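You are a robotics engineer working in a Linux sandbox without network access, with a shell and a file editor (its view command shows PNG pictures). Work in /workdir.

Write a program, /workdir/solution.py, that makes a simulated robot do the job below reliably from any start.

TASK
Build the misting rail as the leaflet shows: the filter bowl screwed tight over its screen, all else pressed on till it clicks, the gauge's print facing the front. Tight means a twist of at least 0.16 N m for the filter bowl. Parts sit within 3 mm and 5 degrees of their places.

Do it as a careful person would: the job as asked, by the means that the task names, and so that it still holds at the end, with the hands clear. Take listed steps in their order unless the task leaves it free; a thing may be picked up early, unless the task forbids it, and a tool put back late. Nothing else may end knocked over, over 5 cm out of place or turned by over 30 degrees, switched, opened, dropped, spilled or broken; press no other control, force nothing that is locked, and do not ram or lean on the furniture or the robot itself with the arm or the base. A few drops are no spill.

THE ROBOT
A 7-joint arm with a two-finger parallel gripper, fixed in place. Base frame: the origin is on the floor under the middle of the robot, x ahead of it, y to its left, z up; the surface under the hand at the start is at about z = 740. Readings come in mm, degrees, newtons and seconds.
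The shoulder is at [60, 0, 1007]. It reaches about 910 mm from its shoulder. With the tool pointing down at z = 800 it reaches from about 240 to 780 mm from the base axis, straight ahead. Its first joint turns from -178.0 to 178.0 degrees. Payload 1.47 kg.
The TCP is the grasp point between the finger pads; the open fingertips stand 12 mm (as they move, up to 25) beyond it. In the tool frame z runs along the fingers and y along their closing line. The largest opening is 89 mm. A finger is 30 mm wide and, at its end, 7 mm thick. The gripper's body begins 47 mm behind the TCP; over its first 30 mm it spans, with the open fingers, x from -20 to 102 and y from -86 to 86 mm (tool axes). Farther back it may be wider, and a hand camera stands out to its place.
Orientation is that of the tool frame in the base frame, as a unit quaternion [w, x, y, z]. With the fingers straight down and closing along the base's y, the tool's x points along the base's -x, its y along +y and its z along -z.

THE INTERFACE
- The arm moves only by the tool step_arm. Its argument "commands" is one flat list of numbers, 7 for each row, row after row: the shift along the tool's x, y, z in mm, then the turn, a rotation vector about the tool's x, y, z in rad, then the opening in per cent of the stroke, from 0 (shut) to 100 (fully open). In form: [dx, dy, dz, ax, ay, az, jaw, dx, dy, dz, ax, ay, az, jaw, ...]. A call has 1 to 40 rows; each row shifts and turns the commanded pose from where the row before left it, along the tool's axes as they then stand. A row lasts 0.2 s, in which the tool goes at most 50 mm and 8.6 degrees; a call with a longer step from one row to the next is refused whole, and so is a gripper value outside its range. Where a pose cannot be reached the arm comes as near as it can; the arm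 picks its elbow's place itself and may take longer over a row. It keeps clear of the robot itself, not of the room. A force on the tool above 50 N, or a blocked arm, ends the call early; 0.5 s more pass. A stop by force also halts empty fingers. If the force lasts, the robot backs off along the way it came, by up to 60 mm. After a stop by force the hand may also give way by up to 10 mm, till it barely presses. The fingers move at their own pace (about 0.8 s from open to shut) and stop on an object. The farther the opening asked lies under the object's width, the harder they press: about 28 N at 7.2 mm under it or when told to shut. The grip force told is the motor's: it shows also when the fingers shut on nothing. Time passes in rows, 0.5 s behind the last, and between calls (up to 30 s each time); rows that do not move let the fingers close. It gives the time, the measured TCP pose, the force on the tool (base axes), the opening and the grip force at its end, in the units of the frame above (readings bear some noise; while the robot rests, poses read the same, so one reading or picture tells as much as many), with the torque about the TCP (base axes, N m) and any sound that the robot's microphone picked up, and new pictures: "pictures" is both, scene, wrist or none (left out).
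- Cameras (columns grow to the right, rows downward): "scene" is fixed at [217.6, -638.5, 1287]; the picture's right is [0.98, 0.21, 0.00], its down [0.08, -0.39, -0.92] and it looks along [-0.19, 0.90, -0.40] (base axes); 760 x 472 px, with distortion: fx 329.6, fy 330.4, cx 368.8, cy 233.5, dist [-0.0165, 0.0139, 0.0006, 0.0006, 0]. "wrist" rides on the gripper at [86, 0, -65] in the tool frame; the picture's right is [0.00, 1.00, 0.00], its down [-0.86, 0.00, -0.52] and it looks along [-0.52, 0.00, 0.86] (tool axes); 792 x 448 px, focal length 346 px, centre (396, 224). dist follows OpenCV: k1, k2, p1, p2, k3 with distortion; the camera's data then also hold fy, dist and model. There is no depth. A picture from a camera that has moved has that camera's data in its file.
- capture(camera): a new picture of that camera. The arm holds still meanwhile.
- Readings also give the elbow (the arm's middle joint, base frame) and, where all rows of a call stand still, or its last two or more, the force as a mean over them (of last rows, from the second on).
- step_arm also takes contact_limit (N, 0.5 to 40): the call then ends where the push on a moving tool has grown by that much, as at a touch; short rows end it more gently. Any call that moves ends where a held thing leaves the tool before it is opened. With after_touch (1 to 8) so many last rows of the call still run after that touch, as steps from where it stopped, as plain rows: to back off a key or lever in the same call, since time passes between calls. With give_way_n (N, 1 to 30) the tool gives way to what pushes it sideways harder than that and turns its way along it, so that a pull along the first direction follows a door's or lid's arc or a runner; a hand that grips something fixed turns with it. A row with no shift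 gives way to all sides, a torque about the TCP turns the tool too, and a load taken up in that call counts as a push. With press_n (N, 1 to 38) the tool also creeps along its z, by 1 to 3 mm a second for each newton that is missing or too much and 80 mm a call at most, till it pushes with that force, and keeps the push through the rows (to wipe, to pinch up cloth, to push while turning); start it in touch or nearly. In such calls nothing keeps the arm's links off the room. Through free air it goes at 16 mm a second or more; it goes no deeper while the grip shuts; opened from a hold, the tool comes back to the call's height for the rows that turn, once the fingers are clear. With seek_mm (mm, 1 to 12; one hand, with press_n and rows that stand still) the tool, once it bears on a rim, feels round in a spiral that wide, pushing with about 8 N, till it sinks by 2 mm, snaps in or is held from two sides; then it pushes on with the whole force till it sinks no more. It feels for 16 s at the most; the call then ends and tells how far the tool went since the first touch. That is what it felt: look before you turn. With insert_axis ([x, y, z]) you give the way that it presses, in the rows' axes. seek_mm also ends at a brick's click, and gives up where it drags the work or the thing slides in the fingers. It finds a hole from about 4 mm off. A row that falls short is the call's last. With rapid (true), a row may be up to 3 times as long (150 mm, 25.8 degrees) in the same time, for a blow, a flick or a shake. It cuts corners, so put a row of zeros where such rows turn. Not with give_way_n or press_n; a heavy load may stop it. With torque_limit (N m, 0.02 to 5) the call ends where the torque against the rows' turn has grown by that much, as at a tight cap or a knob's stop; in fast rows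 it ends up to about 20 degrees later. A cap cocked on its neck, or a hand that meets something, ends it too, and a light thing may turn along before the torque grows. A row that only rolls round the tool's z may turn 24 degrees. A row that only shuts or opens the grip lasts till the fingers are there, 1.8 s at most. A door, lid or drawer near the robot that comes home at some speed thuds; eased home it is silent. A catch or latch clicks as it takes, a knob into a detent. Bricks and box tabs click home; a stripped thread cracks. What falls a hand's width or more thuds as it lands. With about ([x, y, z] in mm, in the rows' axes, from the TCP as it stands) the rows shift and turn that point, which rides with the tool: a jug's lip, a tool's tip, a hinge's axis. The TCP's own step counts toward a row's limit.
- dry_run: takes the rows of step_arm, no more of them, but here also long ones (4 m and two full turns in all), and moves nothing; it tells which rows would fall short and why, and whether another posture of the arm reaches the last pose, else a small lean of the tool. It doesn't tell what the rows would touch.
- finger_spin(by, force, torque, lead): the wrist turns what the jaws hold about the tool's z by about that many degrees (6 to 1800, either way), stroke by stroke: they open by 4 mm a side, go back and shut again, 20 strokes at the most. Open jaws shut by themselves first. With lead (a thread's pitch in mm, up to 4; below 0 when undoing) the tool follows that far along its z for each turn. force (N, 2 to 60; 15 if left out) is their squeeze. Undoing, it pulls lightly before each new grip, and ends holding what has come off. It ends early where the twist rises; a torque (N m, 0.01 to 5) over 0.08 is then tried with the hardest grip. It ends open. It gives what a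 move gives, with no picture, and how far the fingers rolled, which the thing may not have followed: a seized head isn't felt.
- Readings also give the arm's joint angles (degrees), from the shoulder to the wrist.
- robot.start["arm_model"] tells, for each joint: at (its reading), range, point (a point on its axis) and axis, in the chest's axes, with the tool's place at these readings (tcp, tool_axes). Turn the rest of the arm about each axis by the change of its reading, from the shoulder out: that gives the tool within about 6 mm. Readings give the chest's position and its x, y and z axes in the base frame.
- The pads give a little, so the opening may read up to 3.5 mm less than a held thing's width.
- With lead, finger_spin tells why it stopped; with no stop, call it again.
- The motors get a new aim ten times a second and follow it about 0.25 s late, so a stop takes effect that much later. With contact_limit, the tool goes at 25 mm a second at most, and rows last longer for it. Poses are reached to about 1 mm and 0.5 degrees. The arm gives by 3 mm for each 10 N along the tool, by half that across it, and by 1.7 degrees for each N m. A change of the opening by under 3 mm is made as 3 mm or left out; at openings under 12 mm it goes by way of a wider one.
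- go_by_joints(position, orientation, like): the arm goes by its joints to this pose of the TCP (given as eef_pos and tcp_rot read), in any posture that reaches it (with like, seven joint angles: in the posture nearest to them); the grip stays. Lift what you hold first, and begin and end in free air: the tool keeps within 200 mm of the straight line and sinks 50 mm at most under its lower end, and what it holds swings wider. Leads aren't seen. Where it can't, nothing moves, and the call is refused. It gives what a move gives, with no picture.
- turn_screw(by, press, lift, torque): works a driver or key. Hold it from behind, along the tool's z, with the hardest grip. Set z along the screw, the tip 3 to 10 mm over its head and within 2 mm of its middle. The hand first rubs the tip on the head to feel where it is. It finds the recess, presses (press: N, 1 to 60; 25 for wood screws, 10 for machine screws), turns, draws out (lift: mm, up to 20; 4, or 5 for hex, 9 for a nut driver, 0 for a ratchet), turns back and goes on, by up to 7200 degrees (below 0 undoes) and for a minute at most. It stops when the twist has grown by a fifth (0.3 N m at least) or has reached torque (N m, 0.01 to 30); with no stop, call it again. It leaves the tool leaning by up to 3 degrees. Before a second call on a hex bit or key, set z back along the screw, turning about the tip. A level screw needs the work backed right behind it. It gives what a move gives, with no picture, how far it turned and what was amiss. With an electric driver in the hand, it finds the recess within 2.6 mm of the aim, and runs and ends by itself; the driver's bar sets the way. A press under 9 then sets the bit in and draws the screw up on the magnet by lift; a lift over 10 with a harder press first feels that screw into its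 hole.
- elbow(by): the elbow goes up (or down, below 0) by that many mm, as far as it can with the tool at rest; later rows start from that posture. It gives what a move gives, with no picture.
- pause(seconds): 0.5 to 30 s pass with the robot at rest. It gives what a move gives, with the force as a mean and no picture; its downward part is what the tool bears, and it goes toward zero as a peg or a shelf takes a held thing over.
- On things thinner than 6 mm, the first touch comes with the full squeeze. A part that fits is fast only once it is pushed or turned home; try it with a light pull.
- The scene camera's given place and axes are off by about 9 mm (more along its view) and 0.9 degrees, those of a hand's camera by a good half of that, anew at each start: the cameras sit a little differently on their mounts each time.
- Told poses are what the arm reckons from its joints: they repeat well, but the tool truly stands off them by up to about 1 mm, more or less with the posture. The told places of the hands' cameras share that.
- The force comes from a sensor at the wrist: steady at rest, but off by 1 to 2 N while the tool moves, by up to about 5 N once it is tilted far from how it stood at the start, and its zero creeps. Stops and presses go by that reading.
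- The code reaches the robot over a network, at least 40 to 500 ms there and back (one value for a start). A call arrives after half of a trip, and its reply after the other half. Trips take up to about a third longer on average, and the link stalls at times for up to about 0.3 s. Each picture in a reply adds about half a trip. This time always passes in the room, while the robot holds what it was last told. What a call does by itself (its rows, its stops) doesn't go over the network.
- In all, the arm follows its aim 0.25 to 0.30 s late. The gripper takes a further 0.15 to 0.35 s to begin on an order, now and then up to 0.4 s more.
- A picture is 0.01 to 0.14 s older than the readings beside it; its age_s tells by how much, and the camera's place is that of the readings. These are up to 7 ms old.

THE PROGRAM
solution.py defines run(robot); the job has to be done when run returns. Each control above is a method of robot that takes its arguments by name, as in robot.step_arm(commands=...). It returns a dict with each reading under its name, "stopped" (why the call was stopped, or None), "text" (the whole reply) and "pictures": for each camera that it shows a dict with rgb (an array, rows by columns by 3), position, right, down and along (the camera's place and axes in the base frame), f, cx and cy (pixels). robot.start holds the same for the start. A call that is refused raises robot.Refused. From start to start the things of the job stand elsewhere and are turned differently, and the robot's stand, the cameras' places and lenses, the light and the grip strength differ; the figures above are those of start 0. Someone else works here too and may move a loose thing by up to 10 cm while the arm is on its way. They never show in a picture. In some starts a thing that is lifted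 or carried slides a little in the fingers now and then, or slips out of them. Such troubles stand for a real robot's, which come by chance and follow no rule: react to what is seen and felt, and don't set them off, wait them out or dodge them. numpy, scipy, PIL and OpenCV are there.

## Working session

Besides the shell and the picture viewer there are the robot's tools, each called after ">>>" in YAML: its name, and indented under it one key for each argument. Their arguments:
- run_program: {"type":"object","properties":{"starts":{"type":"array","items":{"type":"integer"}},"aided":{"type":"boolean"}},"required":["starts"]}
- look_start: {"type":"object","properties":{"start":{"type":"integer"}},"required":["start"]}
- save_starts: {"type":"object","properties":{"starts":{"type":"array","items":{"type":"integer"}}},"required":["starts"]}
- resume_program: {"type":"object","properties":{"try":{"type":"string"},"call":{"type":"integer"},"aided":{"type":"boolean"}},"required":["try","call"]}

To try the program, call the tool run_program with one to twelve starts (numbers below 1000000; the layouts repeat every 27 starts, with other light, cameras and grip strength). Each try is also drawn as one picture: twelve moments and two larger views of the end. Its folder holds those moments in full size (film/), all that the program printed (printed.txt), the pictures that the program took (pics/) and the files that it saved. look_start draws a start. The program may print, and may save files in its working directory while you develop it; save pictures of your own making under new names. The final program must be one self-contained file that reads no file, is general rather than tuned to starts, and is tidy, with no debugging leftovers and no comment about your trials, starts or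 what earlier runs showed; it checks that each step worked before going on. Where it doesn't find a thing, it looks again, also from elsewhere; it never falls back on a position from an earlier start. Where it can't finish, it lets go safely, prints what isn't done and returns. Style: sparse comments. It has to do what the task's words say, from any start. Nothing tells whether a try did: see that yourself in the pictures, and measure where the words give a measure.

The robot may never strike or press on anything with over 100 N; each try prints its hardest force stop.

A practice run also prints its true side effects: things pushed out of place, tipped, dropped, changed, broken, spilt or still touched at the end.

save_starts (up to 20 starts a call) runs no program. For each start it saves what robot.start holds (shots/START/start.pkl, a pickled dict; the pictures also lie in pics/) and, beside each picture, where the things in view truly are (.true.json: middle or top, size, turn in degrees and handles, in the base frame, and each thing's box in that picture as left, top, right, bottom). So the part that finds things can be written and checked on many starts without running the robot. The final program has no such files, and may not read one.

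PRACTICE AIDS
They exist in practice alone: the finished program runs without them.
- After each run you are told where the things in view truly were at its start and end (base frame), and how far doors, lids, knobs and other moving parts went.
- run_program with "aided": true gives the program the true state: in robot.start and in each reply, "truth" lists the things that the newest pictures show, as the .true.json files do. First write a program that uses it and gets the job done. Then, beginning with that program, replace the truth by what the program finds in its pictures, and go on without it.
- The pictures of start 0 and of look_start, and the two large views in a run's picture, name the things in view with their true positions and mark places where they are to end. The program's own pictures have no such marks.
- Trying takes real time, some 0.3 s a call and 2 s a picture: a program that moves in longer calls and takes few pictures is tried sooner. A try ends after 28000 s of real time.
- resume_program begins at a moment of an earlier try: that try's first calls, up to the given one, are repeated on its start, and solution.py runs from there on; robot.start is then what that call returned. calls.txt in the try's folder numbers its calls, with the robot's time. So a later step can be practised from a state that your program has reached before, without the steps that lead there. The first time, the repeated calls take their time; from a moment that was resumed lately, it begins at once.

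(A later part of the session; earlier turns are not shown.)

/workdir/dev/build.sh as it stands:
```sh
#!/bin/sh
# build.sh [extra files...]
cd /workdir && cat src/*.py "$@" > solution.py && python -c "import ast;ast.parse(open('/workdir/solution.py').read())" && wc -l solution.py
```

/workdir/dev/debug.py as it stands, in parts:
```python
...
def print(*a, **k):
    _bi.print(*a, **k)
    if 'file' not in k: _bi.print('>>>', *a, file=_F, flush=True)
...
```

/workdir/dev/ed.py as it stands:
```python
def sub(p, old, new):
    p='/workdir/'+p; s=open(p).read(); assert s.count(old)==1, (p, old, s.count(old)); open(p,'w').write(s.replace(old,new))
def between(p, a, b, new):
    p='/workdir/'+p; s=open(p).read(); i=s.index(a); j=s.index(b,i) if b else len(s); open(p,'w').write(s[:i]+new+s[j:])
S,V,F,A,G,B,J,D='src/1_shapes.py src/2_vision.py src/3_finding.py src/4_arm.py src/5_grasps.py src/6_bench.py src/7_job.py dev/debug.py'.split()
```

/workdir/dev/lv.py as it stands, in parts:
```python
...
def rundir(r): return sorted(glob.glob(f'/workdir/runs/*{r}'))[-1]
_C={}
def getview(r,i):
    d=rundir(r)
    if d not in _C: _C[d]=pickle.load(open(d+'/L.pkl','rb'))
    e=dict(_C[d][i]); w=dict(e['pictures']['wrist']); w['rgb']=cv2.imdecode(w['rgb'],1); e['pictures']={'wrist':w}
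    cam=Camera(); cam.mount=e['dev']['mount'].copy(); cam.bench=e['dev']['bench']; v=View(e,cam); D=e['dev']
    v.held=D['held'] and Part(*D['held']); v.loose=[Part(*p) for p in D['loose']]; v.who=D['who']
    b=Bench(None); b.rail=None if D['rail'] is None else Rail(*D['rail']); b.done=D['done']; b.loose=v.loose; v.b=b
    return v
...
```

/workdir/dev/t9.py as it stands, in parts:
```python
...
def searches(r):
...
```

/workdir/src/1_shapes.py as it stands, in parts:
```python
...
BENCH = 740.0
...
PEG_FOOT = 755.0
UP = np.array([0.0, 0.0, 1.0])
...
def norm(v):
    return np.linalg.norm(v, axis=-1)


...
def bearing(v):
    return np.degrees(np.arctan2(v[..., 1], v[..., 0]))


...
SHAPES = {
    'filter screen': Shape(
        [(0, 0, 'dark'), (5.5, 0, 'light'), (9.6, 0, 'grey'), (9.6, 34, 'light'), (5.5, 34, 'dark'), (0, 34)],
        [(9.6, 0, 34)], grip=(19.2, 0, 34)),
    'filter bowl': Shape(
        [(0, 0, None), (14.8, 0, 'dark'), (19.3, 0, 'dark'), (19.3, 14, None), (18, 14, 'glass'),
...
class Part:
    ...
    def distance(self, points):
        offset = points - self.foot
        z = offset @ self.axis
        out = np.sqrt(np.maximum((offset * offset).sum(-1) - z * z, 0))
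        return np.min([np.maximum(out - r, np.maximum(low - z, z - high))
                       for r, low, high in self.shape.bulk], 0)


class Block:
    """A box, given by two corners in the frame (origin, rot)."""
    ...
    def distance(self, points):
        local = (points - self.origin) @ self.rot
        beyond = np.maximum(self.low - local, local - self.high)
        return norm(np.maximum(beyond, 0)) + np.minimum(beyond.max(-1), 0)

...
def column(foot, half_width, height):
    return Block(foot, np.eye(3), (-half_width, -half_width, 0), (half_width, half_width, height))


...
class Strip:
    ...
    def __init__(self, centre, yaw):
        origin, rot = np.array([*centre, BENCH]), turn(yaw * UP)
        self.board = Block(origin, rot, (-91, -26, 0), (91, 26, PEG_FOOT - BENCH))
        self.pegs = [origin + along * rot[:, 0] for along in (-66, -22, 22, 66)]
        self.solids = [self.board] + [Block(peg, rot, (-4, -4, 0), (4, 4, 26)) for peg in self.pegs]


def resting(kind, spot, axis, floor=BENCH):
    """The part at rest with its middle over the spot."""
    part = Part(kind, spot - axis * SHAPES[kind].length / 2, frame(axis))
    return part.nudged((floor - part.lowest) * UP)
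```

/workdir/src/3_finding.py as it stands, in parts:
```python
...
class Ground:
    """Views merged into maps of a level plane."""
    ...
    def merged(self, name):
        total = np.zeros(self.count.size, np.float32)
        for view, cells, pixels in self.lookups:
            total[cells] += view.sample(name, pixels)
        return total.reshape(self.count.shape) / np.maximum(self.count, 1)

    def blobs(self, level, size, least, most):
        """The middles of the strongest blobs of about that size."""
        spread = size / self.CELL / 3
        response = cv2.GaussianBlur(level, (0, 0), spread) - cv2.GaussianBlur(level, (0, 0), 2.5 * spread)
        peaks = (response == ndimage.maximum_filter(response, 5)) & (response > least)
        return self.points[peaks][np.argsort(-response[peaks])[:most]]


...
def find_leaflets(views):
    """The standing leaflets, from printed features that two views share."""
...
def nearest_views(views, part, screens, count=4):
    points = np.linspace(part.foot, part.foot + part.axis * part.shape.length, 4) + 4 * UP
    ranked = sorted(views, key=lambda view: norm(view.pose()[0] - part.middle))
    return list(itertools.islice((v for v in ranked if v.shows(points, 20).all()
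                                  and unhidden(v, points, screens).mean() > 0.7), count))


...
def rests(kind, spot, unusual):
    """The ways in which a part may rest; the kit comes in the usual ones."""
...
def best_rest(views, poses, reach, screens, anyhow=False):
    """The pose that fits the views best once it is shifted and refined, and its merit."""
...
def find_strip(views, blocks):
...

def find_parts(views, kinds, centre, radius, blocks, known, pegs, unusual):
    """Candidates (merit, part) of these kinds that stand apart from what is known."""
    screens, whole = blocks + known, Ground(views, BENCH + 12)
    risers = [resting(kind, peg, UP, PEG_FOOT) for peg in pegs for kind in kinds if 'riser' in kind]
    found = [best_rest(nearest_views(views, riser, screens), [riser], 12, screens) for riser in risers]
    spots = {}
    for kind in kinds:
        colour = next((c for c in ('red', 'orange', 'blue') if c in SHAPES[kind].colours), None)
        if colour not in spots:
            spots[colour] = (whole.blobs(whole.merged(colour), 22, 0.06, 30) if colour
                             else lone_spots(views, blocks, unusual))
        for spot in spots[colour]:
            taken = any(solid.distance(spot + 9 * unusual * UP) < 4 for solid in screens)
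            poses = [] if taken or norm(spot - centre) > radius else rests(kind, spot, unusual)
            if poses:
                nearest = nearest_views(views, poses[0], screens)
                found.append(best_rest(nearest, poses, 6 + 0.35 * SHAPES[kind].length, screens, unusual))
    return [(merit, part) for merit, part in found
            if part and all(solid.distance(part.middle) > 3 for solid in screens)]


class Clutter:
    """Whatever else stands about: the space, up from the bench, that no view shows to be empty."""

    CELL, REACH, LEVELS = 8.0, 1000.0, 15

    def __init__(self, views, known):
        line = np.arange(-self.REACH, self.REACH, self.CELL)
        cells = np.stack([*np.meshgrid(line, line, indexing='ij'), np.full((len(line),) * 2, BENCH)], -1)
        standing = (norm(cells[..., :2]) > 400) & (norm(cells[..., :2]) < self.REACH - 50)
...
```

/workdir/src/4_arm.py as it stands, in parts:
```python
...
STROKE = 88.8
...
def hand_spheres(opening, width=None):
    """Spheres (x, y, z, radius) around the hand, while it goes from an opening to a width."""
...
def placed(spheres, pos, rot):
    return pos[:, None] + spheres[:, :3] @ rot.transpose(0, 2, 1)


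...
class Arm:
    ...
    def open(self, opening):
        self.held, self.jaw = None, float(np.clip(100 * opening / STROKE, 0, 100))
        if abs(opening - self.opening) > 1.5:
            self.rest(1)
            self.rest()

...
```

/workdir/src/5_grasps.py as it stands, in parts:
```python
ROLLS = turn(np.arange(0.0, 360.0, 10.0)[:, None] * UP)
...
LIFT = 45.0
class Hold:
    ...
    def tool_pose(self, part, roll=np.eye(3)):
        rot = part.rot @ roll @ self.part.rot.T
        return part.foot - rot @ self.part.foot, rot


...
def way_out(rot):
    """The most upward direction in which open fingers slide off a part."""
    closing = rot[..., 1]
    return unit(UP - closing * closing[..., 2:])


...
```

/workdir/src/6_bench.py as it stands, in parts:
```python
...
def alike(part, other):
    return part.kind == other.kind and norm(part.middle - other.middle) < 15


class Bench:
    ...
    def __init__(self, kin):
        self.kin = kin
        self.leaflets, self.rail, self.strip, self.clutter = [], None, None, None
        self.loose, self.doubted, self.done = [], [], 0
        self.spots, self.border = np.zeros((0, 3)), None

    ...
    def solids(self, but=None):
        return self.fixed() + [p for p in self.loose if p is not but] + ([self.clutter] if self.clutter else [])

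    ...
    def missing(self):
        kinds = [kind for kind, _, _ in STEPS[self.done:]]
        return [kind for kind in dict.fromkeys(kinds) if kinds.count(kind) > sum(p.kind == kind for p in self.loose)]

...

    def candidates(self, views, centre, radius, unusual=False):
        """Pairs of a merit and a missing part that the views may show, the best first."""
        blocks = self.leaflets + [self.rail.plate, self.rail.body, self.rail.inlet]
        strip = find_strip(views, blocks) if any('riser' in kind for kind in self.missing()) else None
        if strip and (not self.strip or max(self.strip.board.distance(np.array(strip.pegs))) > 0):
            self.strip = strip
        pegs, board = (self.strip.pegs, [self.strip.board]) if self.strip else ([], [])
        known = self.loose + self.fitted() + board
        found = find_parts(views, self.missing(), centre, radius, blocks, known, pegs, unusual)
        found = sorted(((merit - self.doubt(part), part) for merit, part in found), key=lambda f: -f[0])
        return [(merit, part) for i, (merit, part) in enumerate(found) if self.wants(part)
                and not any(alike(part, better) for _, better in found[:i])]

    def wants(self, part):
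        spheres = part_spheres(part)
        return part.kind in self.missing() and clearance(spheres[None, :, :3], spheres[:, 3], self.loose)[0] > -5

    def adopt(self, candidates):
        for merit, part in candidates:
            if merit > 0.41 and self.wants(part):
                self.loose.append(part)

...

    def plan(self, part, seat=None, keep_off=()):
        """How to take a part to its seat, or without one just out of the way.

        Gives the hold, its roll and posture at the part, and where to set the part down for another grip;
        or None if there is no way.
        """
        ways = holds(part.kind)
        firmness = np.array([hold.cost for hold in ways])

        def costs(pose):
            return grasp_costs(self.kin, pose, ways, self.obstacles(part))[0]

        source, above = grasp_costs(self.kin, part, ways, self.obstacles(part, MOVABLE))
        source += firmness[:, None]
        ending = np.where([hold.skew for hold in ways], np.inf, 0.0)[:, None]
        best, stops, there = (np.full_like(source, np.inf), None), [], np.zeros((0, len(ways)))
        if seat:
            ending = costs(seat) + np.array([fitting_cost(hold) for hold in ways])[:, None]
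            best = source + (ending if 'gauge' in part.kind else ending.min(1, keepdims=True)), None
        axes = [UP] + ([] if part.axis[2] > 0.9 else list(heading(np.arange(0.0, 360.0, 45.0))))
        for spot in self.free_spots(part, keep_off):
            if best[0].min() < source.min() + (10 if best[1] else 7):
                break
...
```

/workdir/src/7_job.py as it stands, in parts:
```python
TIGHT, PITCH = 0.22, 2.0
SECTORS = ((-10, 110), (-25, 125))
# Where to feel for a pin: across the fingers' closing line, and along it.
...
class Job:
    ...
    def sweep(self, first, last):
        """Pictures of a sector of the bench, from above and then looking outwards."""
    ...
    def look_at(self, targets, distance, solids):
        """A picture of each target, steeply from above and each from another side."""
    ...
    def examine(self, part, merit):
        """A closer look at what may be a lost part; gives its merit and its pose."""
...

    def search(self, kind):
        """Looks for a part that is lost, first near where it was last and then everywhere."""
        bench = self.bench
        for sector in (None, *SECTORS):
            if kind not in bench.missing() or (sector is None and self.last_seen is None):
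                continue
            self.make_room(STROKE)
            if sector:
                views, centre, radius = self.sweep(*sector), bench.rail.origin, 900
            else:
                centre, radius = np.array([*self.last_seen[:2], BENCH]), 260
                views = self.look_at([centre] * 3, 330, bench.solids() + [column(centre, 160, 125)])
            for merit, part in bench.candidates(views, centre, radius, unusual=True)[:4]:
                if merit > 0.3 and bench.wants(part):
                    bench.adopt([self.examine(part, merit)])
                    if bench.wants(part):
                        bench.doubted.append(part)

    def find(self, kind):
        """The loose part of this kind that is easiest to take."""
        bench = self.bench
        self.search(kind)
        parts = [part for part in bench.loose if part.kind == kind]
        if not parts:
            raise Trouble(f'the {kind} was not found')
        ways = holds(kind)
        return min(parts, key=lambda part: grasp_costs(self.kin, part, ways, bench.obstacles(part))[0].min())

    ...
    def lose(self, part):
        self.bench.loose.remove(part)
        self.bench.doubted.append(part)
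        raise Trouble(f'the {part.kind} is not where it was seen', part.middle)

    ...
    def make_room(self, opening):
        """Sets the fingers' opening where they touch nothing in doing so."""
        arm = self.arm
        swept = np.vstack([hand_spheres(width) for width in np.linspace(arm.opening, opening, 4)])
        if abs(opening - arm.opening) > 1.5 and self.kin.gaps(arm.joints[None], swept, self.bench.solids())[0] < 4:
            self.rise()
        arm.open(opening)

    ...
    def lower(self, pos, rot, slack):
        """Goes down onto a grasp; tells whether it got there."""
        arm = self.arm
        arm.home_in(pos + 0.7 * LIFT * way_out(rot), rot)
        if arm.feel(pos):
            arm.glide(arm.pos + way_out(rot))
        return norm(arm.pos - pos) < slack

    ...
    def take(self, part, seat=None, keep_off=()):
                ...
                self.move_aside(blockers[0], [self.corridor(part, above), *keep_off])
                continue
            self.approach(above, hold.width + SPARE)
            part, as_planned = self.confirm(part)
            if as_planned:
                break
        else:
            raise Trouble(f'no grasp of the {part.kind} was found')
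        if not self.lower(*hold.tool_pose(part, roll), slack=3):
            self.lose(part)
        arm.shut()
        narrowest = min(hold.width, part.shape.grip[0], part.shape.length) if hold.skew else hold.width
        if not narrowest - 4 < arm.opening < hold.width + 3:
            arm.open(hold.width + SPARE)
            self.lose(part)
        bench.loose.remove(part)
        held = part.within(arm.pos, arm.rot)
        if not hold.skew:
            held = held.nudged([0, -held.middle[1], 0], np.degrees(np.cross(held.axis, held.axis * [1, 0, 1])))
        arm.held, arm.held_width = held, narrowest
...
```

```bash
cd /workdir && grep -n "" runs/037_start2/log.txt | tail -62 | cut -c1-200; echo; grep -n "" runs/037_start19/log.txt | tail -52 | cut -c1-200
```

```text
142:[967] TEST lays long riser@[350.  413.1 763.4]/[0.91, -0.42, 0.0]
143:>>> Setback: TEST dropped the long riser.
144:[1019] examine (long riser@[349.7 413.3 748.4]/[0.89, -0.46, 0.0] 0.61) -> (0.68 long riser@[349.6 412.3 748.4]/[0.9, -0.43, 0.0]) #82 3s
145:[1019] adopt  -> None [] 
146:[1019] plan (long riser@[349.6 412.3 748.4]/[0.9, -0.43, 0.0] long riser@[148.5 478.4 776. ] ()) -> None  3s
147:[1019] plan_drag (long riser@[349.6 412.3 748.4]/[0.9, -0.43, 0.0]) -> (. ([397.9 389.1 781.7] .) [31.8 31.8  0. ])  
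148:[1039]   feel True left [-0.4  0.7  7.5] F [ 0.3 -0.   0.3]
149:[1039] touch ([397.9 389.1 781.7] .) -> [ 0.2 -0.1 -0.2]  
150:[1040]   bear 4: moved [ 0.6  1.1 -0.4] F [-0.7  1.2  4.2] 1s
151:>>> Setback: the long riser had to be dragged clear.
152:[1105] examine (long riser@[361.4 425.6 748.4]/[0.9, -0.44, 0.0] 0.68) -> (0.69 long riser@[361.3 425.6 748.4]/[0.9, -0.45, 0.0]) #88 4s
153:[1105] adopt  -> None [] 
154:[1105] plan (long riser@[361.3 425.6 748.4]/[0.9, -0.45, 0.0] long riser@[148.5 478.4 776. ] ()) -> (hold(75,w16,c2.5) . . None)  
155:[1115] sight  -> (0.83 long riser@[362.  425.3 748.4]/[0.89, -0.45, 0.0]) #89 
156:[1124]   feel True left [ 0.2 -0.   2.1] F [ 0.2 -0.4  0.4]
157:>>> Setback: the long riser is not where it was seen.
158:[1174] examine (long riser@[361.2 425.6 748.4]/[0.9, -0.44, 0.0] 0.66) -> (0.70 long riser@[361.4 425.6 748.4]/[0.9, -0.45, 0.0]) #95 4s
159:[1174] adopt  -> None [] 
160:[1174] plan (long riser@[361.4 425.6 748.4]/[0.9, -0.45, 0.0] long riser@[148.5 478.4 776. ] ()) -> (hold(75,w16,c2.5) . . None)  
161:[1183] sight  -> (0.84 long riser@[362.3 425.  748.4]/[0.9, -0.45, 0.0]) #96 
162:[1192]   feel True left [-0.3  0.1  2.3] F [0.2 0.1 0.3]
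163:>>> Setback: the long riser is not where it was seen.
164:[1242] examine (long riser@[361.1 425.8 748.4]/[0.9, -0.45, 0.0] 0.61) -> (0.67 long riser@[361.5 425.4 748.4]/[0.9, -0.45, 0.0]) #102 3s
165:[1242] adopt  -> None [] 
166:[1242] plan (long riser@[361.5 425.4 748.4]/[0.9, -0.45, 0.0] long riser@[148.5 478.4 776. ] ()) -> (hold(75,w16,c2.5) . . None)  
167:[1251] sight  -> (0.83 long riser@[362.2 425.2 748.4]/[0.89, -0.45, 0.0]) #103 
168:[1259]   feel True left [-0.2  0.   2.2] F [0.  0.3 0.3]
169:>>> Setback: the long riser is not where it was seen.
170:[1309] examine (long riser@[361.2 425.8 748.4]/[0.9, -0.45, 0.0] 0.55) -> (0.64 long riser@[361.4 425.5 748.4]/[0.9, -0.45, 0.0]) #109 4s
171:[1309] adopt  -> None [] 
172:[1309] plan (long riser@[361.4 425.5 748.4]/[0.9, -0.45, 0.0] long riser@[148.5 478.4 776. ] ()) -> (hold(75,w16,c2.5) . . None)  
173:[1318] sight  -> (0.83 long riser@[362.2 425.3 748.4]/[0.89, -0.45, 0.0]) #110 
174:[1327]   feel True left [-0.3  0.6  2.2] F [-0.1  0.1 -0.3]
175:>>> Setback: the long riser is not where it was seen.
176:[1377] examine (long riser@[361.2 425.9 748.4]/[0.9, -0.45, 0.0] 0.49) -> (0.60 long riser@[361.4 425.4 748.4]/[0.9, -0.45, 0.0]) #116 4s
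177:[1377] adopt  -> None [] 
178:[1377] plan (long riser@[361.4 425.4 748.4]/[0.9, -0.45, 0.0] long riser@[148.5 478.4 776. ] ()) -> (hold(75,w16,c2.5) . . None)  
179:[1386] sight  -> (0.83 long riser@[361.8 425.2 748.4]/[0.89, -0.45, 0.0]) #117 
180:[1395]   feel True left [0.4 0.9 2.4] F [-0.3  0.1 -0.1]
181:>>> Setback: the long riser is not where it was seen.
182:[1445] examine (long riser@[360.7 426.  748.4]/[0.9, -0.45, 0.0] 0.43) -> (0.58 long riser@[361.4 425.4 748.4]/[0.9, -0.45, 0.0]) #123 4s
183:[1445] adopt  -> None [] 
184:[1445] plan (long riser@[361.4 425.4 748.4]/[0.9, -0.45, 0.0] long riser@[148.5 478.4 776. ] ()) -> (hold(75,w16,c2.5) . . None)  
185:[1454] sight  -> (0.83 long riser@[362.4 425.  748.4]/[0.9, -0.45, 0.0]) #124 
186:[1463]   feel True left [ 0.8 -0.3  2.2] F [0.6 0.  0.2]
187:>>> Setback: the long riser is not where it was seen.
188:[1508] examine (long riser@[360.8 425.9 748.4]/[0.9, -0.45, 0.0] 0.36) -> (0.56 long riser@[361.4 425.5 748.4]/[0.9, -0.45, 0.0]) #130 3s
189:[1508] adopt  -> None [] 
190:[1508] plan (long riser@[361.4 425.5 748.4]/[0.9, -0.45, 0.0] long riser@[148.5 478.4 776. ] ()) -> (hold(75,w16,c2.5) . . None)  
191:[1517] sight  -> (0.84 long riser@[362.2 425.  748.4]/[0.9, -0.45, 0.0]) #131 
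192:[1525]   feel True left [0.1 1.  2.2] F [0.5 0.1 0.1]
193:>>> Setback: the long riser is not where it was seen.
194:[1574] examine (long riser@[240.3 248.9 748.4]/[-1.0, 0.03, 0.0] 0.42) -> (0.32 long riser@[115.7 242.6 748.4]/[1.0, 0.02, 0.0]) #137 
195:[1574] adopt  -> None ['long riser'] 
196:[1588] examine (long riser@[477.5 363.7 748.4]/[-0.87, 0.5, 0.0] 0.34) -> (0.73 long riser@[361.6 425.7 748.4]/[0.89, -0.45, 0.0]) #140 3s
197:[1588] adopt  -> None [] 
198:[1588] plan (long riser@[361.6 425.7 748.4]/[0.89, -0.45, 0.0] long riser@[148.5 478.4 776. ] ()) -> (hold(75,w16,c2.5) . . None)  
199:[1600] sight  -> (0.83 long riser@[362.1 425.3 748.4]/[0.9, -0.45, 0.0]) #141 
200:[1608]   feel True left [0.1 1.  2.2] F [ 0.1 -0.  -0.1]
201:>>> Setback: the long riser is not where it was seen.
202:>>> Not fitted: long riser, orange nozzle, orange nozzle, blue nozzle, blue nozzle
203:[1617] END done 7 cpu 308

97:[794] examine (short riser@[518.9 372.4 748.4]/[-0.81, 0.59, 0.0] 0.34) -> (0.32 short riser@[529.8 390.1 748.4]/[-0.84, 0.54, 0.0]) #87 
98:[794] adopt  -> None ['short riser'] 
99:[865]   refusal go_by_joints it found no way there; nothing moved [ 92.7 -28.2   2.  135.5   1.6  41.8  -1.4] [104.  -29.8  17.8 135.2  15.1  43.1 -11.3]
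100:[879]   refusal go_by_joints it found no way there; nothing moved [171.9 -38.1 -39.  133.3 -37.3  50.7  27.4] [104.  -14.6  13.7 131.   13.5   7.4 -10.5]
101:[950] examine (short riser@[-12.3 433.3 748.4]/[-0.66, -0.75, 0.0] 0.34) -> (0.23 short riser@[-28.5 449.9 748.4]/[-0.74, -0.67, 0.0]) #118 
102:[950] adopt  -> None ['short riser'] 
103:>>> Setback: the short riser was not found.
104:[991] examine (short riser@[261.   52.6 748.4]/[0.52, 0.86, 0.0] 0.34) -> (0.22 short riser@[294.6 121.4 748.4]/[-0.77, -0.64, 0.0]) #124 
105:[991] adopt  -> None ['short riser'] 
106:[1059]   refusal go_by_joints it found no way there; nothing moved [ 92.6 -28.2   2.1 135.4   1.6  41.9  -1.1] [104.  -29.8  17.8 135.2  15.1  43.1 -11.3]
107:[1074]   refusal go_by_joints it found no way there; nothing moved [171.3 -38.  -38.5 133.6 -37.1  50.1  27.4] [104.  -14.6  13.7 131.   13.5   7.4 -10.5]
108:>>> Setback: the short riser was not found.
109:[1164] examine (short riser@[294.2 128.1 748.4]/[-0.74, -0.67, 0.0] 0.34) -> (0.26 short riser@[303.5  97.6 748.4]/[-0.64, 0.77, 0.0]) #158 2s
110:[1164] adopt  -> None ['short riser'] 
111:[1183] examine (short riser@[281.4  69.1 748.4]/[0.08, 1.0, 0.0] 0.32) -> (0.23 short riser@[249.5 100.7 748.4]/[0.74, 0.67, 0.0]) #161 
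112:[1183] adopt  -> None ['short riser'] 
113:[1252]   refusal go_by_joints it found no way there; nothing moved [ 92.9 -28.5   1.8 135.8   1.6  41.6  -1.2] [104.  -29.8  17.8 135.2  15.1  43.1 -11.3]
114:[1266]   refusal go_by_joints it found no way there; nothing moved [171.6 -38.2 -38.7 133.5 -37.3  50.4  27.6] [104.  -14.6  13.7 131.   13.5   7.4 -10.5]
115:[1333] examine (short riser@[315.2  94.4 740. ] 0.30) -> (0.28 short riser@[286.4 121.  748.4]/[0.76, -0.65, 0.0]) #192 
116:[1333] adopt  -> None ['short riser'] 
117:>>> Setback: the short riser was not found.
118:[1428]   refusal go_by_joints it found no way there; nothing moved [ 92.6 -28.4   2.2 135.8   1.4  41.5  -1. ] [104.  -29.8  17.8 135.2  15.1  43.1 -11.3]
119:[1442]   refusal go_by_joints it found no way there; nothing moved [171.8 -38.  -38.8 133.3 -37.1  50.6  27.5] [104.  -14.6  13.7 131.   13.5   7.4 -10.5]
120:>>> Setback: the short riser was not found.
121:[1582]   refusal go_by_joints it found no way there; nothing moved [ 92.5 -28.4   2.1 135.7   1.8  41.4  -1.6] [104.  -29.8  17.8 135.2  15.1  43.1 -11.3]
122:[1596]   refusal go_by_joints it found no way there; nothing moved [173.4 -39.  -39.8 133.4 -38.7  51.   28.3] [104.  -14.6  13.7 131.   13.5   7.4 -10.5]
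123:>>> Setback: the short riser was not found.
124:[1726]   refusal go_by_joints it found no way there; nothing moved [ 92.5 -28.6   2.1 135.8   1.8  41.6  -1.3] [104.  -29.8  17.8 135.2  15.1  43.1 -11.3]
125:[1742]   refusal go_by_joints it found no way there; nothing moved [173.7 -39.  -39.8 133.3 -38.9  51.3  28.7] [104.  -14.6  13.7 131.   13.5   7.4 -10.5]
126:>>> Setback: the short riser was not found.
127:[1879]   refusal go_by_joints it found no way there; nothing moved [ 92.9 -28.4   1.8 135.7   1.3  41.5  -0.7] [104.  -29.8  17.8 135.2  15.1  43.1 -11.3]
128:[1893]   refusal go_by_joints it found no way there; nothing moved [173.5 -38.9 -39.8 133.3 -38.8  51.3  29. ] [104.  -14.6  13.7 131.   13.5   7.4 -10.5]
129:[1961] examine (short riser@[  2.6 418.2 748.4]/[-0.76, -0.65, 0.0] 0.35) -> (0.21 short riser@[ 18.8 402.6 748.4]/[-0.72, -0.69, 0.0]) #319 2s
130:[1961] adopt  -> None ['short riser'] 
131:[1974] examine (short riser@[-35.2 406.  740. ] 0.33) -> (0.20 short riser@[-23.6 445.  748.4]/[-0.72, -0.7, 0.0]) #322 
132:[1974] adopt  -> None ['short riser'] 
133:>>> Setback: the short riser was not found.
134:[2068]   refusal go_by_joints it found no way there; nothing moved [ 92.5 -28.3   2.1 135.5   1.7  41.7  -1.2] [104.  -29.8  17.8 135.2  15.1  43.1 -11.3]
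135:[2082]   refusal go_by_joints it found no way there; nothing moved [171.7 -38.3 -38.8 133.5 -37.3  50.5  27.2] [104.  -14.6  13.7 131.   13.5   7.4 -10.5]
136:>>> Setback: the short riser was not found.
137:[2223] examine (short riser@[505.2 392.5 748.4]/[0.62, 0.78, 0.0] 0.30) -> (0.21 short riser@[485.1 434.3 748.4]/[0.87, -0.5, 0.0]) #372 
138:[2223] adopt  -> None ['short riser'] 
139:[2241]   refusal go_by_joints it found no way there; nothing moved [ 92.6 -28.2   2.  135.4   1.8  41.8  -1.4] [104.  -29.8  17.8 135.2  15.1  43.1 -11.3]
140:[2255]   refusal go_by_joints it found no way there; nothing moved [171.8 -38.3 -38.9 133.6 -37.7  50.4  27.7] [104.  -14.6  13.7 131.   13.5   7.4 -10.5]
141:[2320] examine (short riser@[320.3 100.1 748.4]/[-0.74, -0.67, 0.0] 0.37) -> (0.26 short riser@[299.2  48.9 748.4]/[0.62, 0.78, 0.0]) #390 
142:[2320] adopt  -> None ['short riser'] 
143:>>> Setback: the short riser was not found.
144:[2409]   refusal go_by_joints it found no way there; nothing moved [ 92.5 -28.4   2.2 135.8   1.8  41.4  -1.2] [104.  -29.8  17.8 135.2  15.1  43.1 -11.3]
145:[2423]   refusal go_by_joints it found no way there; nothing moved [173.4 -38.9 -39.8 133.3 -38.7  51.2  28.7] [104.  -14.6  13.7 131.   13.5   7.4 -10.5]
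146:>>> Setback: the short riser was not found.
147:>>> Not fitted: short riser, long riser, long riser, orange nozzle, orange nozzle, blue nozzle, blue nozzle
148:[2471] END done 5 cpu 377
```

```bash
cd /workdir && grep -n "" runs/037_start19/log.txt | sed -n 72,96p | cut -c1-200; cat dev/t9.py dev/env.py
```

```text
72:[513] examine (short riser@[280.4  90.1 748.4]/[-0.13, 0.99, 0.0] 0.41) -> (0.24 short riser@[306.1 100.3 748.4]/[-0.64, 0.76, 0.0]) #39 
73:[513] adopt  -> None ['short riser'] 
74:[531] examine (short riser@[311.1  98.  740. ] 0.37) -> (0.27 short riser@[296.5 110.8 748.4]/[0.76, -0.64, 0.0]) #42 
75:[531] adopt  -> None ['short riser'] 
76:[548] examine (short riser@[527.6 397.1 769.1]/[-0.6, -0.75, 0.28] 0.34) -> (0.16 short riser@[524.8 418.9 748.4]/[-0.78, -0.62, 0.0]) #45 
77:[548] adopt  -> None ['short riser'] 
78:[613]   refusal go_by_joints it found no way there; nothing moved [ 92.7 -28.4   1.9 135.6   1.9  41.7  -1.5] [104.  -29.8  17.8 135.2  15.1  43.1 -11.3]
79:[627]   refusal go_by_joints it found no way there; nothing moved [171.9 -38.1 -38.7 133.4 -37.3  50.8  27.7] [104.  -14.6  13.7 131.   13.5   7.4 -10.5]
80:[692] examine (short riser@[-41.8 419.6 740. ] 0.32) -> (0.22 short riser@[-27.1 397.8 740. ]) #76 
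81:[692] adopt  -> None ['short riser'] 
82:[692] plan (short riser@[195.5 404.5 755. ] short riser@[511.1 314.2 776. ] ()) -> (hold(-15,w16,c1.9) . . None)  
83:[700] sight  -> (0.61 short riser@[195.8 405.3 755. ]) #77 
84:[711]   shut 15.7
85:[716]   TRUTH #78 short riser d(tool) [-0.4  0.  -0.4] dz 0.5 tilt 0 (thought 0) lean -15
86:[716]   held #78 m0.61 dmid(tool) [-0.1  0.3 -0. ] tip -0.0
87:[716] sight_support  -> ([ 0.1 -0.3  0. ] .)  
88:[725]   feel True left [ 0.7 -0.1  6.8] F [-0.  -0.4  0.6]
89:[726]   bear 5: moved [ 0.4  0.2 -0.1] F [-1.1 -0.7  5. ] 1s
90:[726]   press from depth allowance 6.0
91:[730]    ! snap None
92:[730]   bear 30: moved [ 0.3  0.2 -1.3] F [-3.2 -1.4 17.2] 4s
93:[738]   LANDED short riser lean -15 err x 0.4 y -0.2 z -0.5
94:[738]   bear 0.5: moved [0. 0. 0.] F [-0.3 -0.5 -0.3] 0s
95:[775] examine (short riser@[307.5 100.9 748.4]/[-0.09, 1.0, 0.0] 0.45) -> (0.23 short riser@[294.  117.5 740. ]) #84 
96:[775] adopt  -> None ['short riser'] 
__name__='x'; exec(open('/workdir/dev/lv.py').read())
def searches(r):
    getview(r,0); L=_C[rundir(r)]
    sv=[getview(r,i) for i in range(13)]; cam=getview(r,20).camera
    for v in sv: v.camera=cam
    lf=find_leaflets(sv); strip=find_strip(sv,lf); i=0
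    while i<len(L):
        w=lambda i:i<len(L) and L[i]['dev']['who'][-3:-1]==['search','look_at']
        if not w(i): i+=1; continue
        idx=[j for j in range(i,i+3) if w(j)]; i+=len(idx)
        V=[getview(r,j) for j in idx]; b=V[0].b; b.leaflets=lf; b.strip=strip; b.doubt=lambda p:0
        kind=b.missing()[0] if b.missing() else None
        if kind is None: continue
        known=b.loose+b.fitted()
        T=[t for j in idx[::-1] for t in L[j].get('truth',[]) if t['name']==kind and all(norm(np.array(t['centre'])-o.middle)>8 for o in known)]
        eye,rot=V[0].pose(); d=V[0].tool_rot@turn([0,-24.,0])[:,2]; spot=eye+d*(740-eye[2])/d[2]
        yield idx,V,b,kind,T,spot
if __name__=='x' and len(sys.argv)>1:
  for r in sys.argv[1:]:
    last=None
    for idx,V,b,kind,T,spot in searches(r):
        t=T[0] if T else None
        if t and t['centre']==last: continue
        last=t and t['centre']
        n=len(b.loose); t0=time.time(); b.adopt(b.candidates(V,spot,260,True)); t0=time.time()-t0
        p=b.loose[-1] if len(b.loose)>n else None
        txt=f"{r[4:]} #{idx[0]} {kind} {t0:.0f}s truth {t and (t['centre'],t['tilt'])}"
        print(txt,'NOT FOUND' if p is None else f"e {norm(p.middle-t['centre']) if t else -1:.1f} axis {p.axis} m {rate(V,p):.2f} flip {rate(V,settle(V,p.nudged(0.,180*UP))):.2f}",flush=True)
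import glob,pickle,sys,time
for f in sorted(glob.glob('/workdir/src/*.py')): exec(compile(open(f).read(),f,'exec'))
np.set_printoptions(precision=2,suppress=True,linewidth=200)
TR=pickle.load(open('/workdir/sv/truth.pkl','rb'))
def load(s,n=4):
    L=pickle.load(open(f'/workdir/sv/{s}.pkl','rb')); cam=Camera(); V=[View(o,cam) for o in L[:n]]; cam.balance(V); return V
def tpart(t):
    ax=UP if t.get('tilt',0)<45 else heading(t['yaw'])
    return resting(t['name'],np.array(t['centre']),ax,PEG_FOOT if 'riser' in t['name'] and t['centre'][2]>780 else BENCH)
def trail(s):
    m=[t for t in TR[s] if t['name']=='mist manifold'][0]; c=np.array(m['centre'])+3.2*heading(m['yaw']); return Rail(c[0],c[1],m['yaw'])
def crop(v,parts,centre=None,sz=100,sc=3,pts=None):
    c=v.project(parts[0].middle if centre is None else centre)
    M=np.array([[sc,0,sc*(sz/2-c[0])],[0,sc,sc*(sz/2-c[1])]])
    im=cv2.warpAffine((255*(v.rgb[...,::-1]/255.)**.8).astype(np.uint8),M,(int(sz*sc),int(sz*sc)),flags=cv2.INTER_CUBIC)
    P=[p.foot+outline(v,p)[0]@p.rot.T for p in parts]+([pts] if pts is not None else [])
    for X in P:
        for p in v.project(X)@M[:,:2].T+M[:,2]: cv2.circle(im,(int(p[0]*8),int(p[1]*8)),5,(0,255,0),-1,cv2.LINE_AA,3)
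    return im
def sheet(ims,cols,fn='/workdir/pics/m.png'):
    ims=list(ims)
    while len(ims)%cols: ims.append(0*ims[0])
    cv2.imwrite(fn,np.vstack([np.hstack(ims[i:i+cols]) for i in range(0,len(ims),cols)]))
def label(im,t): cv2.putText(im,t,(3,14),0,.45,(0,255,255),1); return im
```

```bash
cd /workdir && grep -n "" runs/037_start19/log.txt | sed -n 64,72p | cut -c1-200; python dev/lv.py 037_start19 f 34 35 36 79 80 81 2>&1 | tail -3
```

```text
64:[428]   LANDED pressure gauge lean 0 err x -0.3 y 0.1 z 0.0
65:[428]   bear 0.5: moved [0. 0. 0.] F [-1.8  1.1  0.2] 0s
66:[433] plan (short riser@[229.3 378.2 755. ] short riser@[477.4 173.4 754.4]/[0.56, 0.83, 0.0]) -> (hold(75,w16,c2.5) . . None)  
67:[433] plan (short riser@[229.3 378.2 755. ] short riser@[477.4 173.4 754.4]/[0.56, 0.83, 0.0] ()) -> (hold(75,w16,c2.5) . . None)  
68:[443] sight  -> (0.65 short riser@[231.  377.3 755. ]) #33 
69:[454]   shut 16.0
70:[466] TEST lays short riser@[477.4 173.4 754.4]/[0.56, 0.83, 0.0]
71:>>> Setback: TEST dropped the short riser.
72:[513] examine (short riser@[280.4  90.1 748.4]/[-0.13, 0.99, 0.0] 0.41) -> (0.24 short riser@[306.1 100.3 748.4]/[-0.64, 0.76, 0.0]) #39 
```

View /workdir/pics/m.png

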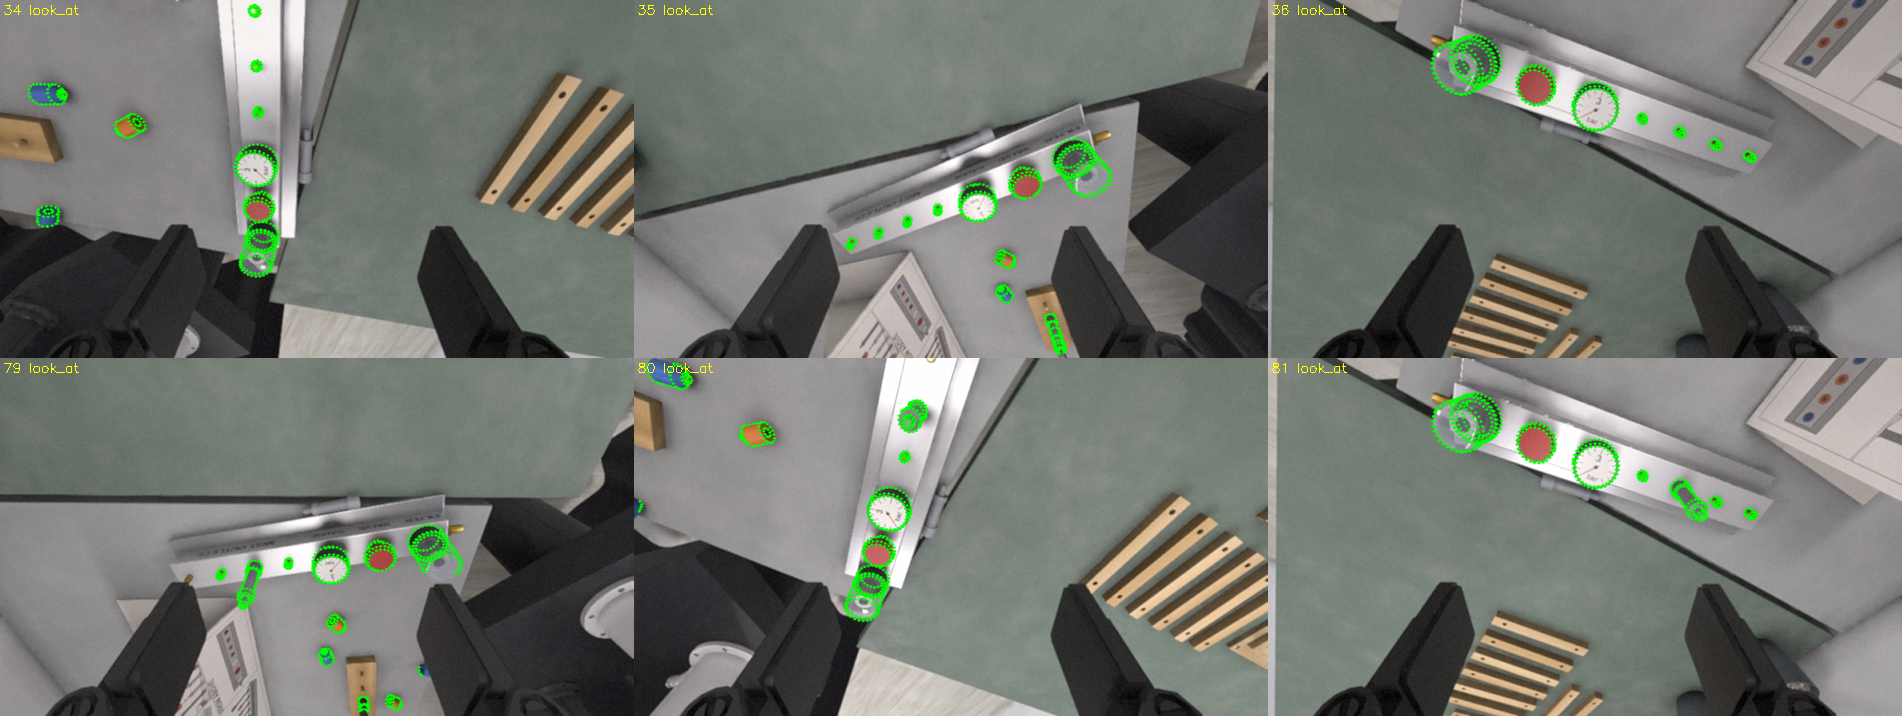

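```bash
cd /workdir && cat > dev/t10.py <<'EOF'
import sys; runs=sys.argv[1:]; sys.argv=sys.argv[:1]
exec(open('/workdir/dev/t9.py').read())
_ls=lone_spots
for r in runs:
    last=None
    for idx,V,b,kind,T,spot in searches(r):
        t=T[0] if T else None
        if not t or t['centre']==last or any(c in SHAPES[kind].colours for c in ('red','orange','blue')): continue
        last=t['centre']
        line=np.arange(-108.,109,36)
        grid=[spot+[x,y,12] for x in line for y in line if np.hypot(x,y)<120]
        out=[]
        for extra in ([],grid):
            lone_spots=lambda *a:_ls(*a)+extra
            t0=time.time(); C=b.candidates(V,spot,260,True); t0=time.time()-t0
            out.append(f"{t0:.0f}s "+' '.join(f"{m:.2f}{'*' if norm(p.middle-t['centre'])<10 else ''}" for m,p in C[:6]))
        print(r[4:],f"#{idx[0]}",kind,f"away {norm((t['centre']-spot)[:2]):.0f} z {t['centre'][2]}",' | '.join(out),flush=True)
EOF
(python dev/t10.py 037_start19 037_start2 036_start0 036_start8 > /tmp/a.txt 2>&1 &) ; python dev/t10.py 037_start4 037_start18 > /tmp/b.txt 2>&1; sleep 20; cat /tmp/a.txt /tmp/b.txt
```

```text
Still running in the background as job /tmp/bash_jobs.1000/d0a49a984aae (pid 14538).
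```

```bash
cat /tmp/a.txt /tmp/b.txt; top -bn1 | head -12
```

```text
start19 #34 short riser away 16 z 748.0 6s 0.41 0.37 0.34 0.28 0.20 | 31s 0.42* 0.41 0.37 0.34 0.29 0.28
start2 #48 short riser away 25 z 748.0 9s 0.44* 0.27 0.26 0.15 0.12 | 33s 0.44* 0.27 0.26 0.26 0.25 0.24
start2 #56 short riser away 14 z 748.0 11s 0.41* 0.29 0.28 0.28 0.26 0.23 | 35s 0.42* 0.29 0.29 0.29 0.28 0.28
start2 #68 long riser away 20 z 808.0 24s 0.74* 0.30 0.24 0.20 0.14 0.13 | 63s 0.74* 0.31 0.30 0.24 0.24 0.20
start2 #77 long riser away 39 z 748.0 20s 0.62* 0.48 0.44 0.43 0.41 0.30 | 69s 0.68* 0.48 0.44 0.43 0.41 0.29
start2 #83 long riser away 14 z 748.0 18s 0.68* 0.41 0.25 0.23 0.22 0.11 | 64s 0.69* 0.23 0.22 0.16 0.16 0.12
start0 #50 short riser away 31 z 748.0 14s 0.46* 0.30 0.28 0.24 0.21 0.21 | 50s 0.46* 0.30 0.28 0.28 0.24 0.21
start0 #59 short riser away 20 z 748.0 19s 0.46 0.40* 0.32 0.30 0.29 0.27 | 51s 0.46 0.42* 0.32 0.30 0.29 0.26
start4 #20 filter screen away 70 z 757.0 7s 0.71* 0.33 0.24 0.17 | 26s 0.71* 0.34 0.33 0.26 0.25 0.24
start4 #38 short riser away 18 z 748.0 16s 0.44* 0.27 0.26 0.22 0.21 0.19 | 43s 0.46* 0.30 0.30 0.29 0.27 0.26
start4 #46 short riser away 25 z 748.0 12s 0.40* 0.36 0.33 0.31 0.31 0.30 | 39s 0.40* 0.36 0.34 0.33 0.31 0.31
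start4 #52 short riser away 9 z 748.0 14s 0.43* 0.29 0.28 0.26 0.21 0.20 | 38s 0.43* 0.31 0.29 0.28 0.26 0.24
start4 #58 short riser away 33 z 748.0 13s 0.47* 0.37 0.30 0.28 0.27 0.27 | 43s 0.50* 0.37 0.30 0.28 0.27 0.27
start4 #64 short riser away 24 z 748.0 8s 0.40* 0.36 0.34 0.31 0.30 0.28 | 31s 0.41* 0.36 0.34 0.31 0.30 0.29
start4 #76 long riser away 12 z 808.0 23s 0.73* 0.30 0.28 0.28 0.13 0.11 | 77s 0.73* 0.35 0.30 0.29 0.28 0.27
start4 #85 long riser away 36 z 748.0 18s 0.65* 0.31 0.28 0.27 0.26 0.22 | 65s 0.65* 0.31 0.28 0.27 0.26 0.23
start4 #91 long riser away 28 z 748.0 20s 0.67* 0.42 0.24 0.22 0.18 0.14 | 68s 0.68* 0.36 0.28 0.24 0.24 0.22
top - 23:27:07 up  8:10,  0 users,  load average: 2.20, 1.92, 1.41
Tasks: 86 total, 3 running, 83 sleep, 0 d-sleep, 0 stopped, 0 zombie
%Cpu(s): 97.6 us,  2.4 sy,  0.0 ni,  0.0 id,  0.0 wa,  0.0 hi,  0.0 si,  0.0 st 
MiB Mem :   3984.7 total,   2661.6 free,   1160.8 used,    401.2 buff/cache     
MiB Swap:      0.0 total,      0.0 free,      0.0 used.   2823.9 avail Mem 

  PID USER      PR  NI    VIRT    RES    SHR S  %CPU  %MEM     TIME+ COMMAND
14542 agent     20   0 1048916 595112  60424 R  99.2  14.6   9:42.33 python3.13
14543 agent     20   0  811304 357772  60368 R  99.2   8.8   9:40.73 python3.13
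    1 root      10 -10   67192  14368   9960 S   0.0   0.4   2:18.28 process_a+
    2 root      20   0       0      0      0 S   0.0   0.0   0:00.00 kthreadd
    3 root      20   0       0      0      0 S   0.0   0.0   0:00.00 pool_work+
```

```bash
cd /workdir && pkill -f t10.py; cat /tmp/a.txt /tmp/b.txt | tail -8 | cut -c1-150; cat > /tmp/q.py <<'EOF'
import sys; sys.argv=sys.argv[:1]
exec(open('/workdir/dev/t9.py').read())
r='037_start2'
v=getview(r,89); b=v.b
sv=[getview(r,i) for i in range(13)]
for x in sv: x.camera=v.camera
b.leaflets=find_leaflets(sv); b.strip=find_strip(sv,b.leaflets)
print(b.strip.board.origin, bearing(b.strip.board.rot[:,0]), v.tool_pos, v.tool_rot, v.opening)
pos=v.tool_pos-LIFT*way_out(v.tool_rot)
h=hand_spheres(v.opening); c=placed(h,pos[None],v.tool_rot[None])[0]
print('floor',(c[:,2]-h[:,3]).min()-BENCH, h[(c[:,2]-h[:,3]).argmin()])
for s in b.solids():
    d=s.distance(c)-h[:,3]
    if d.min()<15: print(getattr(s,'kind',None) or (s.origin,s.high), d.min().round(1), h[d.argmin()])
print(_C[rundir(r)][89]['joint angles'])
EOF
python /tmp/q.py; python dev/lv.py 037_start2 f 89 88
```

```text
start4 #38 short riser away 18 z 748.0 16s 0.44* 0.27 0.26 0.22 0.21 0.19 | 43s 0.46* 0.30 0.30 0.29 0.27 0.26
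start4 #46 short riser away 25 z 748.0 12s 0.40* 0.36 0.33 0.31 0.31 0.30 | 39s 0.40* 0.36 0.34 0.33 0.31 0.31
start4 #52 short riser away 9 z 748.0 14s 0.43* 0.29 0.28 0.26 0.21 0.20 | 38s 0.43* 0.31 0.29 0.28 0.26 0.24
start4 #58 short riser away 33 z 748.0 13s 0.47* 0.37 0.30 0.28 0.27 0.27 | 43s 0.50* 0.37 0.30 0.28 0.27 0.27
start4 #64 short riser away 24 z 748.0 8s 0.40* 0.36 0.34 0.31 0.30 0.28 | 31s 0.41* 0.36 0.34 0.31 0.30 0.29
start4 #76 long riser away 12 z 808.0 23s 0.73* 0.30 0.28 0.28 0.13 0.11 | 77s 0.73* 0.35 0.30 0.29 0.28 0.27
start4 #85 long riser away 36 z 748.0 18s 0.65* 0.31 0.28 0.27 0.26 0.22 | 65s 0.65* 0.31 0.28 0.27 0.26 0.23
start4 #91 long riser away 28 z 748.0 20s 0.67* 0.42 0.24 0.22 0.18 0.14 | 68s 0.68* 0.36 0.28 0.24 0.24 0.22
[381.25 358.47 740.  ] 154.79888153076172 [442.3 385.4 815.2] [[ 0.87 -0.44 -0.23]
 [-0.43 -0.9   0.11]
 [-0.26  0.   -0.97]] 28.0
floor 2.658566432916473 [ 15.   -21.    24.47   0.  ]
(array([381.25, 358.47, 740.  ]), array([91., 26., 15.])) 1.1 [11.   18.5  13.47  4.5 ]
long riser 5.5 [ 4.   17.5  20.97  3.5 ]
[35.1, 28.9, 6.1, 103.8, 13.2, 54.2, 58.5]
```

View /workdir/pics/m.png

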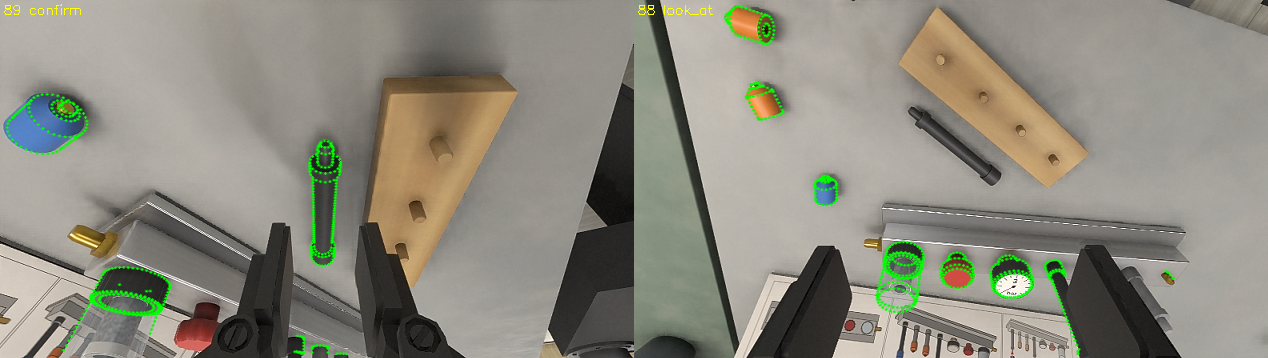

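```bash
cd /workdir && cat > /tmp/e.py <<'EOF'
exec(open('/workdir/dev/ed.py').read())
sub(S, '''        self.board = Block(origin, rot, (-91, -26, 0), (91, 26, PEG_FOOT - BENCH))
''', '''        self.board = Block(origin, rot, (-93, -28, 0), (93, 28, PEG_FOOT - BENCH))
''')
between(F, 'def find_parts(', 'class Clutter:', '''def find_parts(views, kinds, centre, radius, blocks, known, pegs, unusual=False, comb=False):
    """Candidates (merit, part) of these kinds that stand apart from what is known; comb tries every spot."""
    screens, whole = blocks + known, Ground(views, BENCH + 12)
    risers = [resting(kind, peg, UP, PEG_FOOT) for peg in pegs for kind in kinds if 'riser' in kind]
    found = [best_rest(nearest_views(views, riser, screens), [riser], 12, screens) for riser in risers]

    @functools.cache
    def spots(colour):
        if comb:
            return whole.points[::12, ::12].reshape(-1, 3)
        return whole.blobs(whole.merged(colour), 22, 0.06, 30) if colour else lone_spots(views, blocks, unusual)

    for kind in kinds:
        for spot in spots(next((c for c in ('red', 'orange', 'blue') if c in SHAPES[kind].colours), None)):
            if norm(spot - centre) > radius or any(solid.distance(spot + 9 * unusual * UP) < 4 for solid in screens):
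                continue
            if poses := rests(kind, spot, unusual):
                nearest = nearest_views(views, poses[0], screens)
                found.append(best_rest(nearest, poses, 6 + 0.35 * SHAPES[kind].length, screens, unusual))
    return [(merit, part) for merit, part in found
            if part and all(solid.distance(part.middle) > 2 for solid in screens)]


''')
sub(B, 'def candidates(self, views, centre, radius, unusual=False):', 'def candidates(self, views, centre, radius, **how):')
sub(B, 'blocks, known, pegs, unusual)', 'blocks, known, pegs, **how)')
sub(B, '''        self.loose, self.doubted, self.done = [], [], 0
''', '''        self.loose, self.doubted, self.balked, self.done = [], [], [], 0
''')
sub(B, '''    def plan(self, part, seat=None, keep_off=()):
''', '''    def balking(self, part, ways):
        """For each hold and roll, what it costs that the fingers were stopped on much the same way before."""
        rots = np.array([hold.tool_pose(part, ROLLS)[1] for hold in ways])
        count = sum((rots * rot).sum((2, 3)) > 2.85 for other, rot in self.balked if alike(part, other))
        return np.where(count > 1, np.inf, 6.0 * count)

    def plan(self, part, seat=None, keep_off=()):
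''')
sub(B, '''        source += firmness[:, None]
''', '''        source += firmness[:, None] + self.balking(part, ways)
''')
between(J, '    def search(self, kind):', '    def find(self, kind):', '''    def follow_up(self, views, centre, radius, comb=False):
        """Examines the likeliest places where the views may show a lost part."""
        bench = self.bench
        for merit, part in bench.candidates(views, centre, radius, unusual=True, comb=comb)[:4]:
            if merit > 0.3 and bench.wants(part):
                bench.adopt([self.examine(part, merit)])
                if bench.wants(part):
                    bench.doubted.append(part)

    def search(self, kind):
        """Looks for a part that is lost, first near where it was last and then everywhere."""
        bench = self.bench
        if kind in bench.missing() and self.last_seen is not None:
            self.make_room(STROKE)
            centre = np.array([*self.last_seen[:2], BENCH])
            views = self.look_at([centre] * 3, 330, bench.solids() + [column(centre, 160, 125)])
            self.follow_up(views, centre, 260)
            if kind in bench.missing():
                self.follow_up(views, centre, 130, comb=True)
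        for sector in SECTORS:
            if kind in bench.missing():
                self.make_room(STROKE)
                self.follow_up(self.sweep(*sector), bench.rail.origin, 900)

''')
sub(J, '''        if not self.lower(*hold.tool_pose(part, roll), slack=3):
            self.lose(part)
''', '''        if not self.lower(*hold.tool_pose(part, roll), slack=3):
            bench.balked.append((part, arm.rot))
            self.lose(part)
''')
sub(J, 'SECTORS = ((-10, 110), (-25, 125))', 'SECTORS = ((-10, 110), (-25, 112))')
EOF
python /tmp/e.py && sed -i 's/b.candidates(V,spot,260,True)/b.candidates(V,spot,260,unusual=True)/' dev/t9.py && grep -n "candidates\|find_parts" dev/*.py | cut -c1-140; dev/build.sh dev/debug.py dev/x3.py
```

```text
dev/t10.py:15:            t0=time.time(); C=b.candidates(V,spot,260,True); t0=time.time()-t0
dev/t3.py:18:    bl=lf+[rail.plate,rail.body,rail.inlet]; strip=find_strip(V,bl); F=sorted(find_parts(V,KINDS,rail.origin,750,bl,[strip.boar
dev/t8.py:17:        b.adopt(b.candidates(V,spot,260,True)); t0=time.time()-t0
dev/t9.py:25:        n=len(b.loose); t0=time.time(); b.adopt(b.candidates(V,spot,260,unusual=True)); t0=time.time()-t0
2254 solution.py
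```

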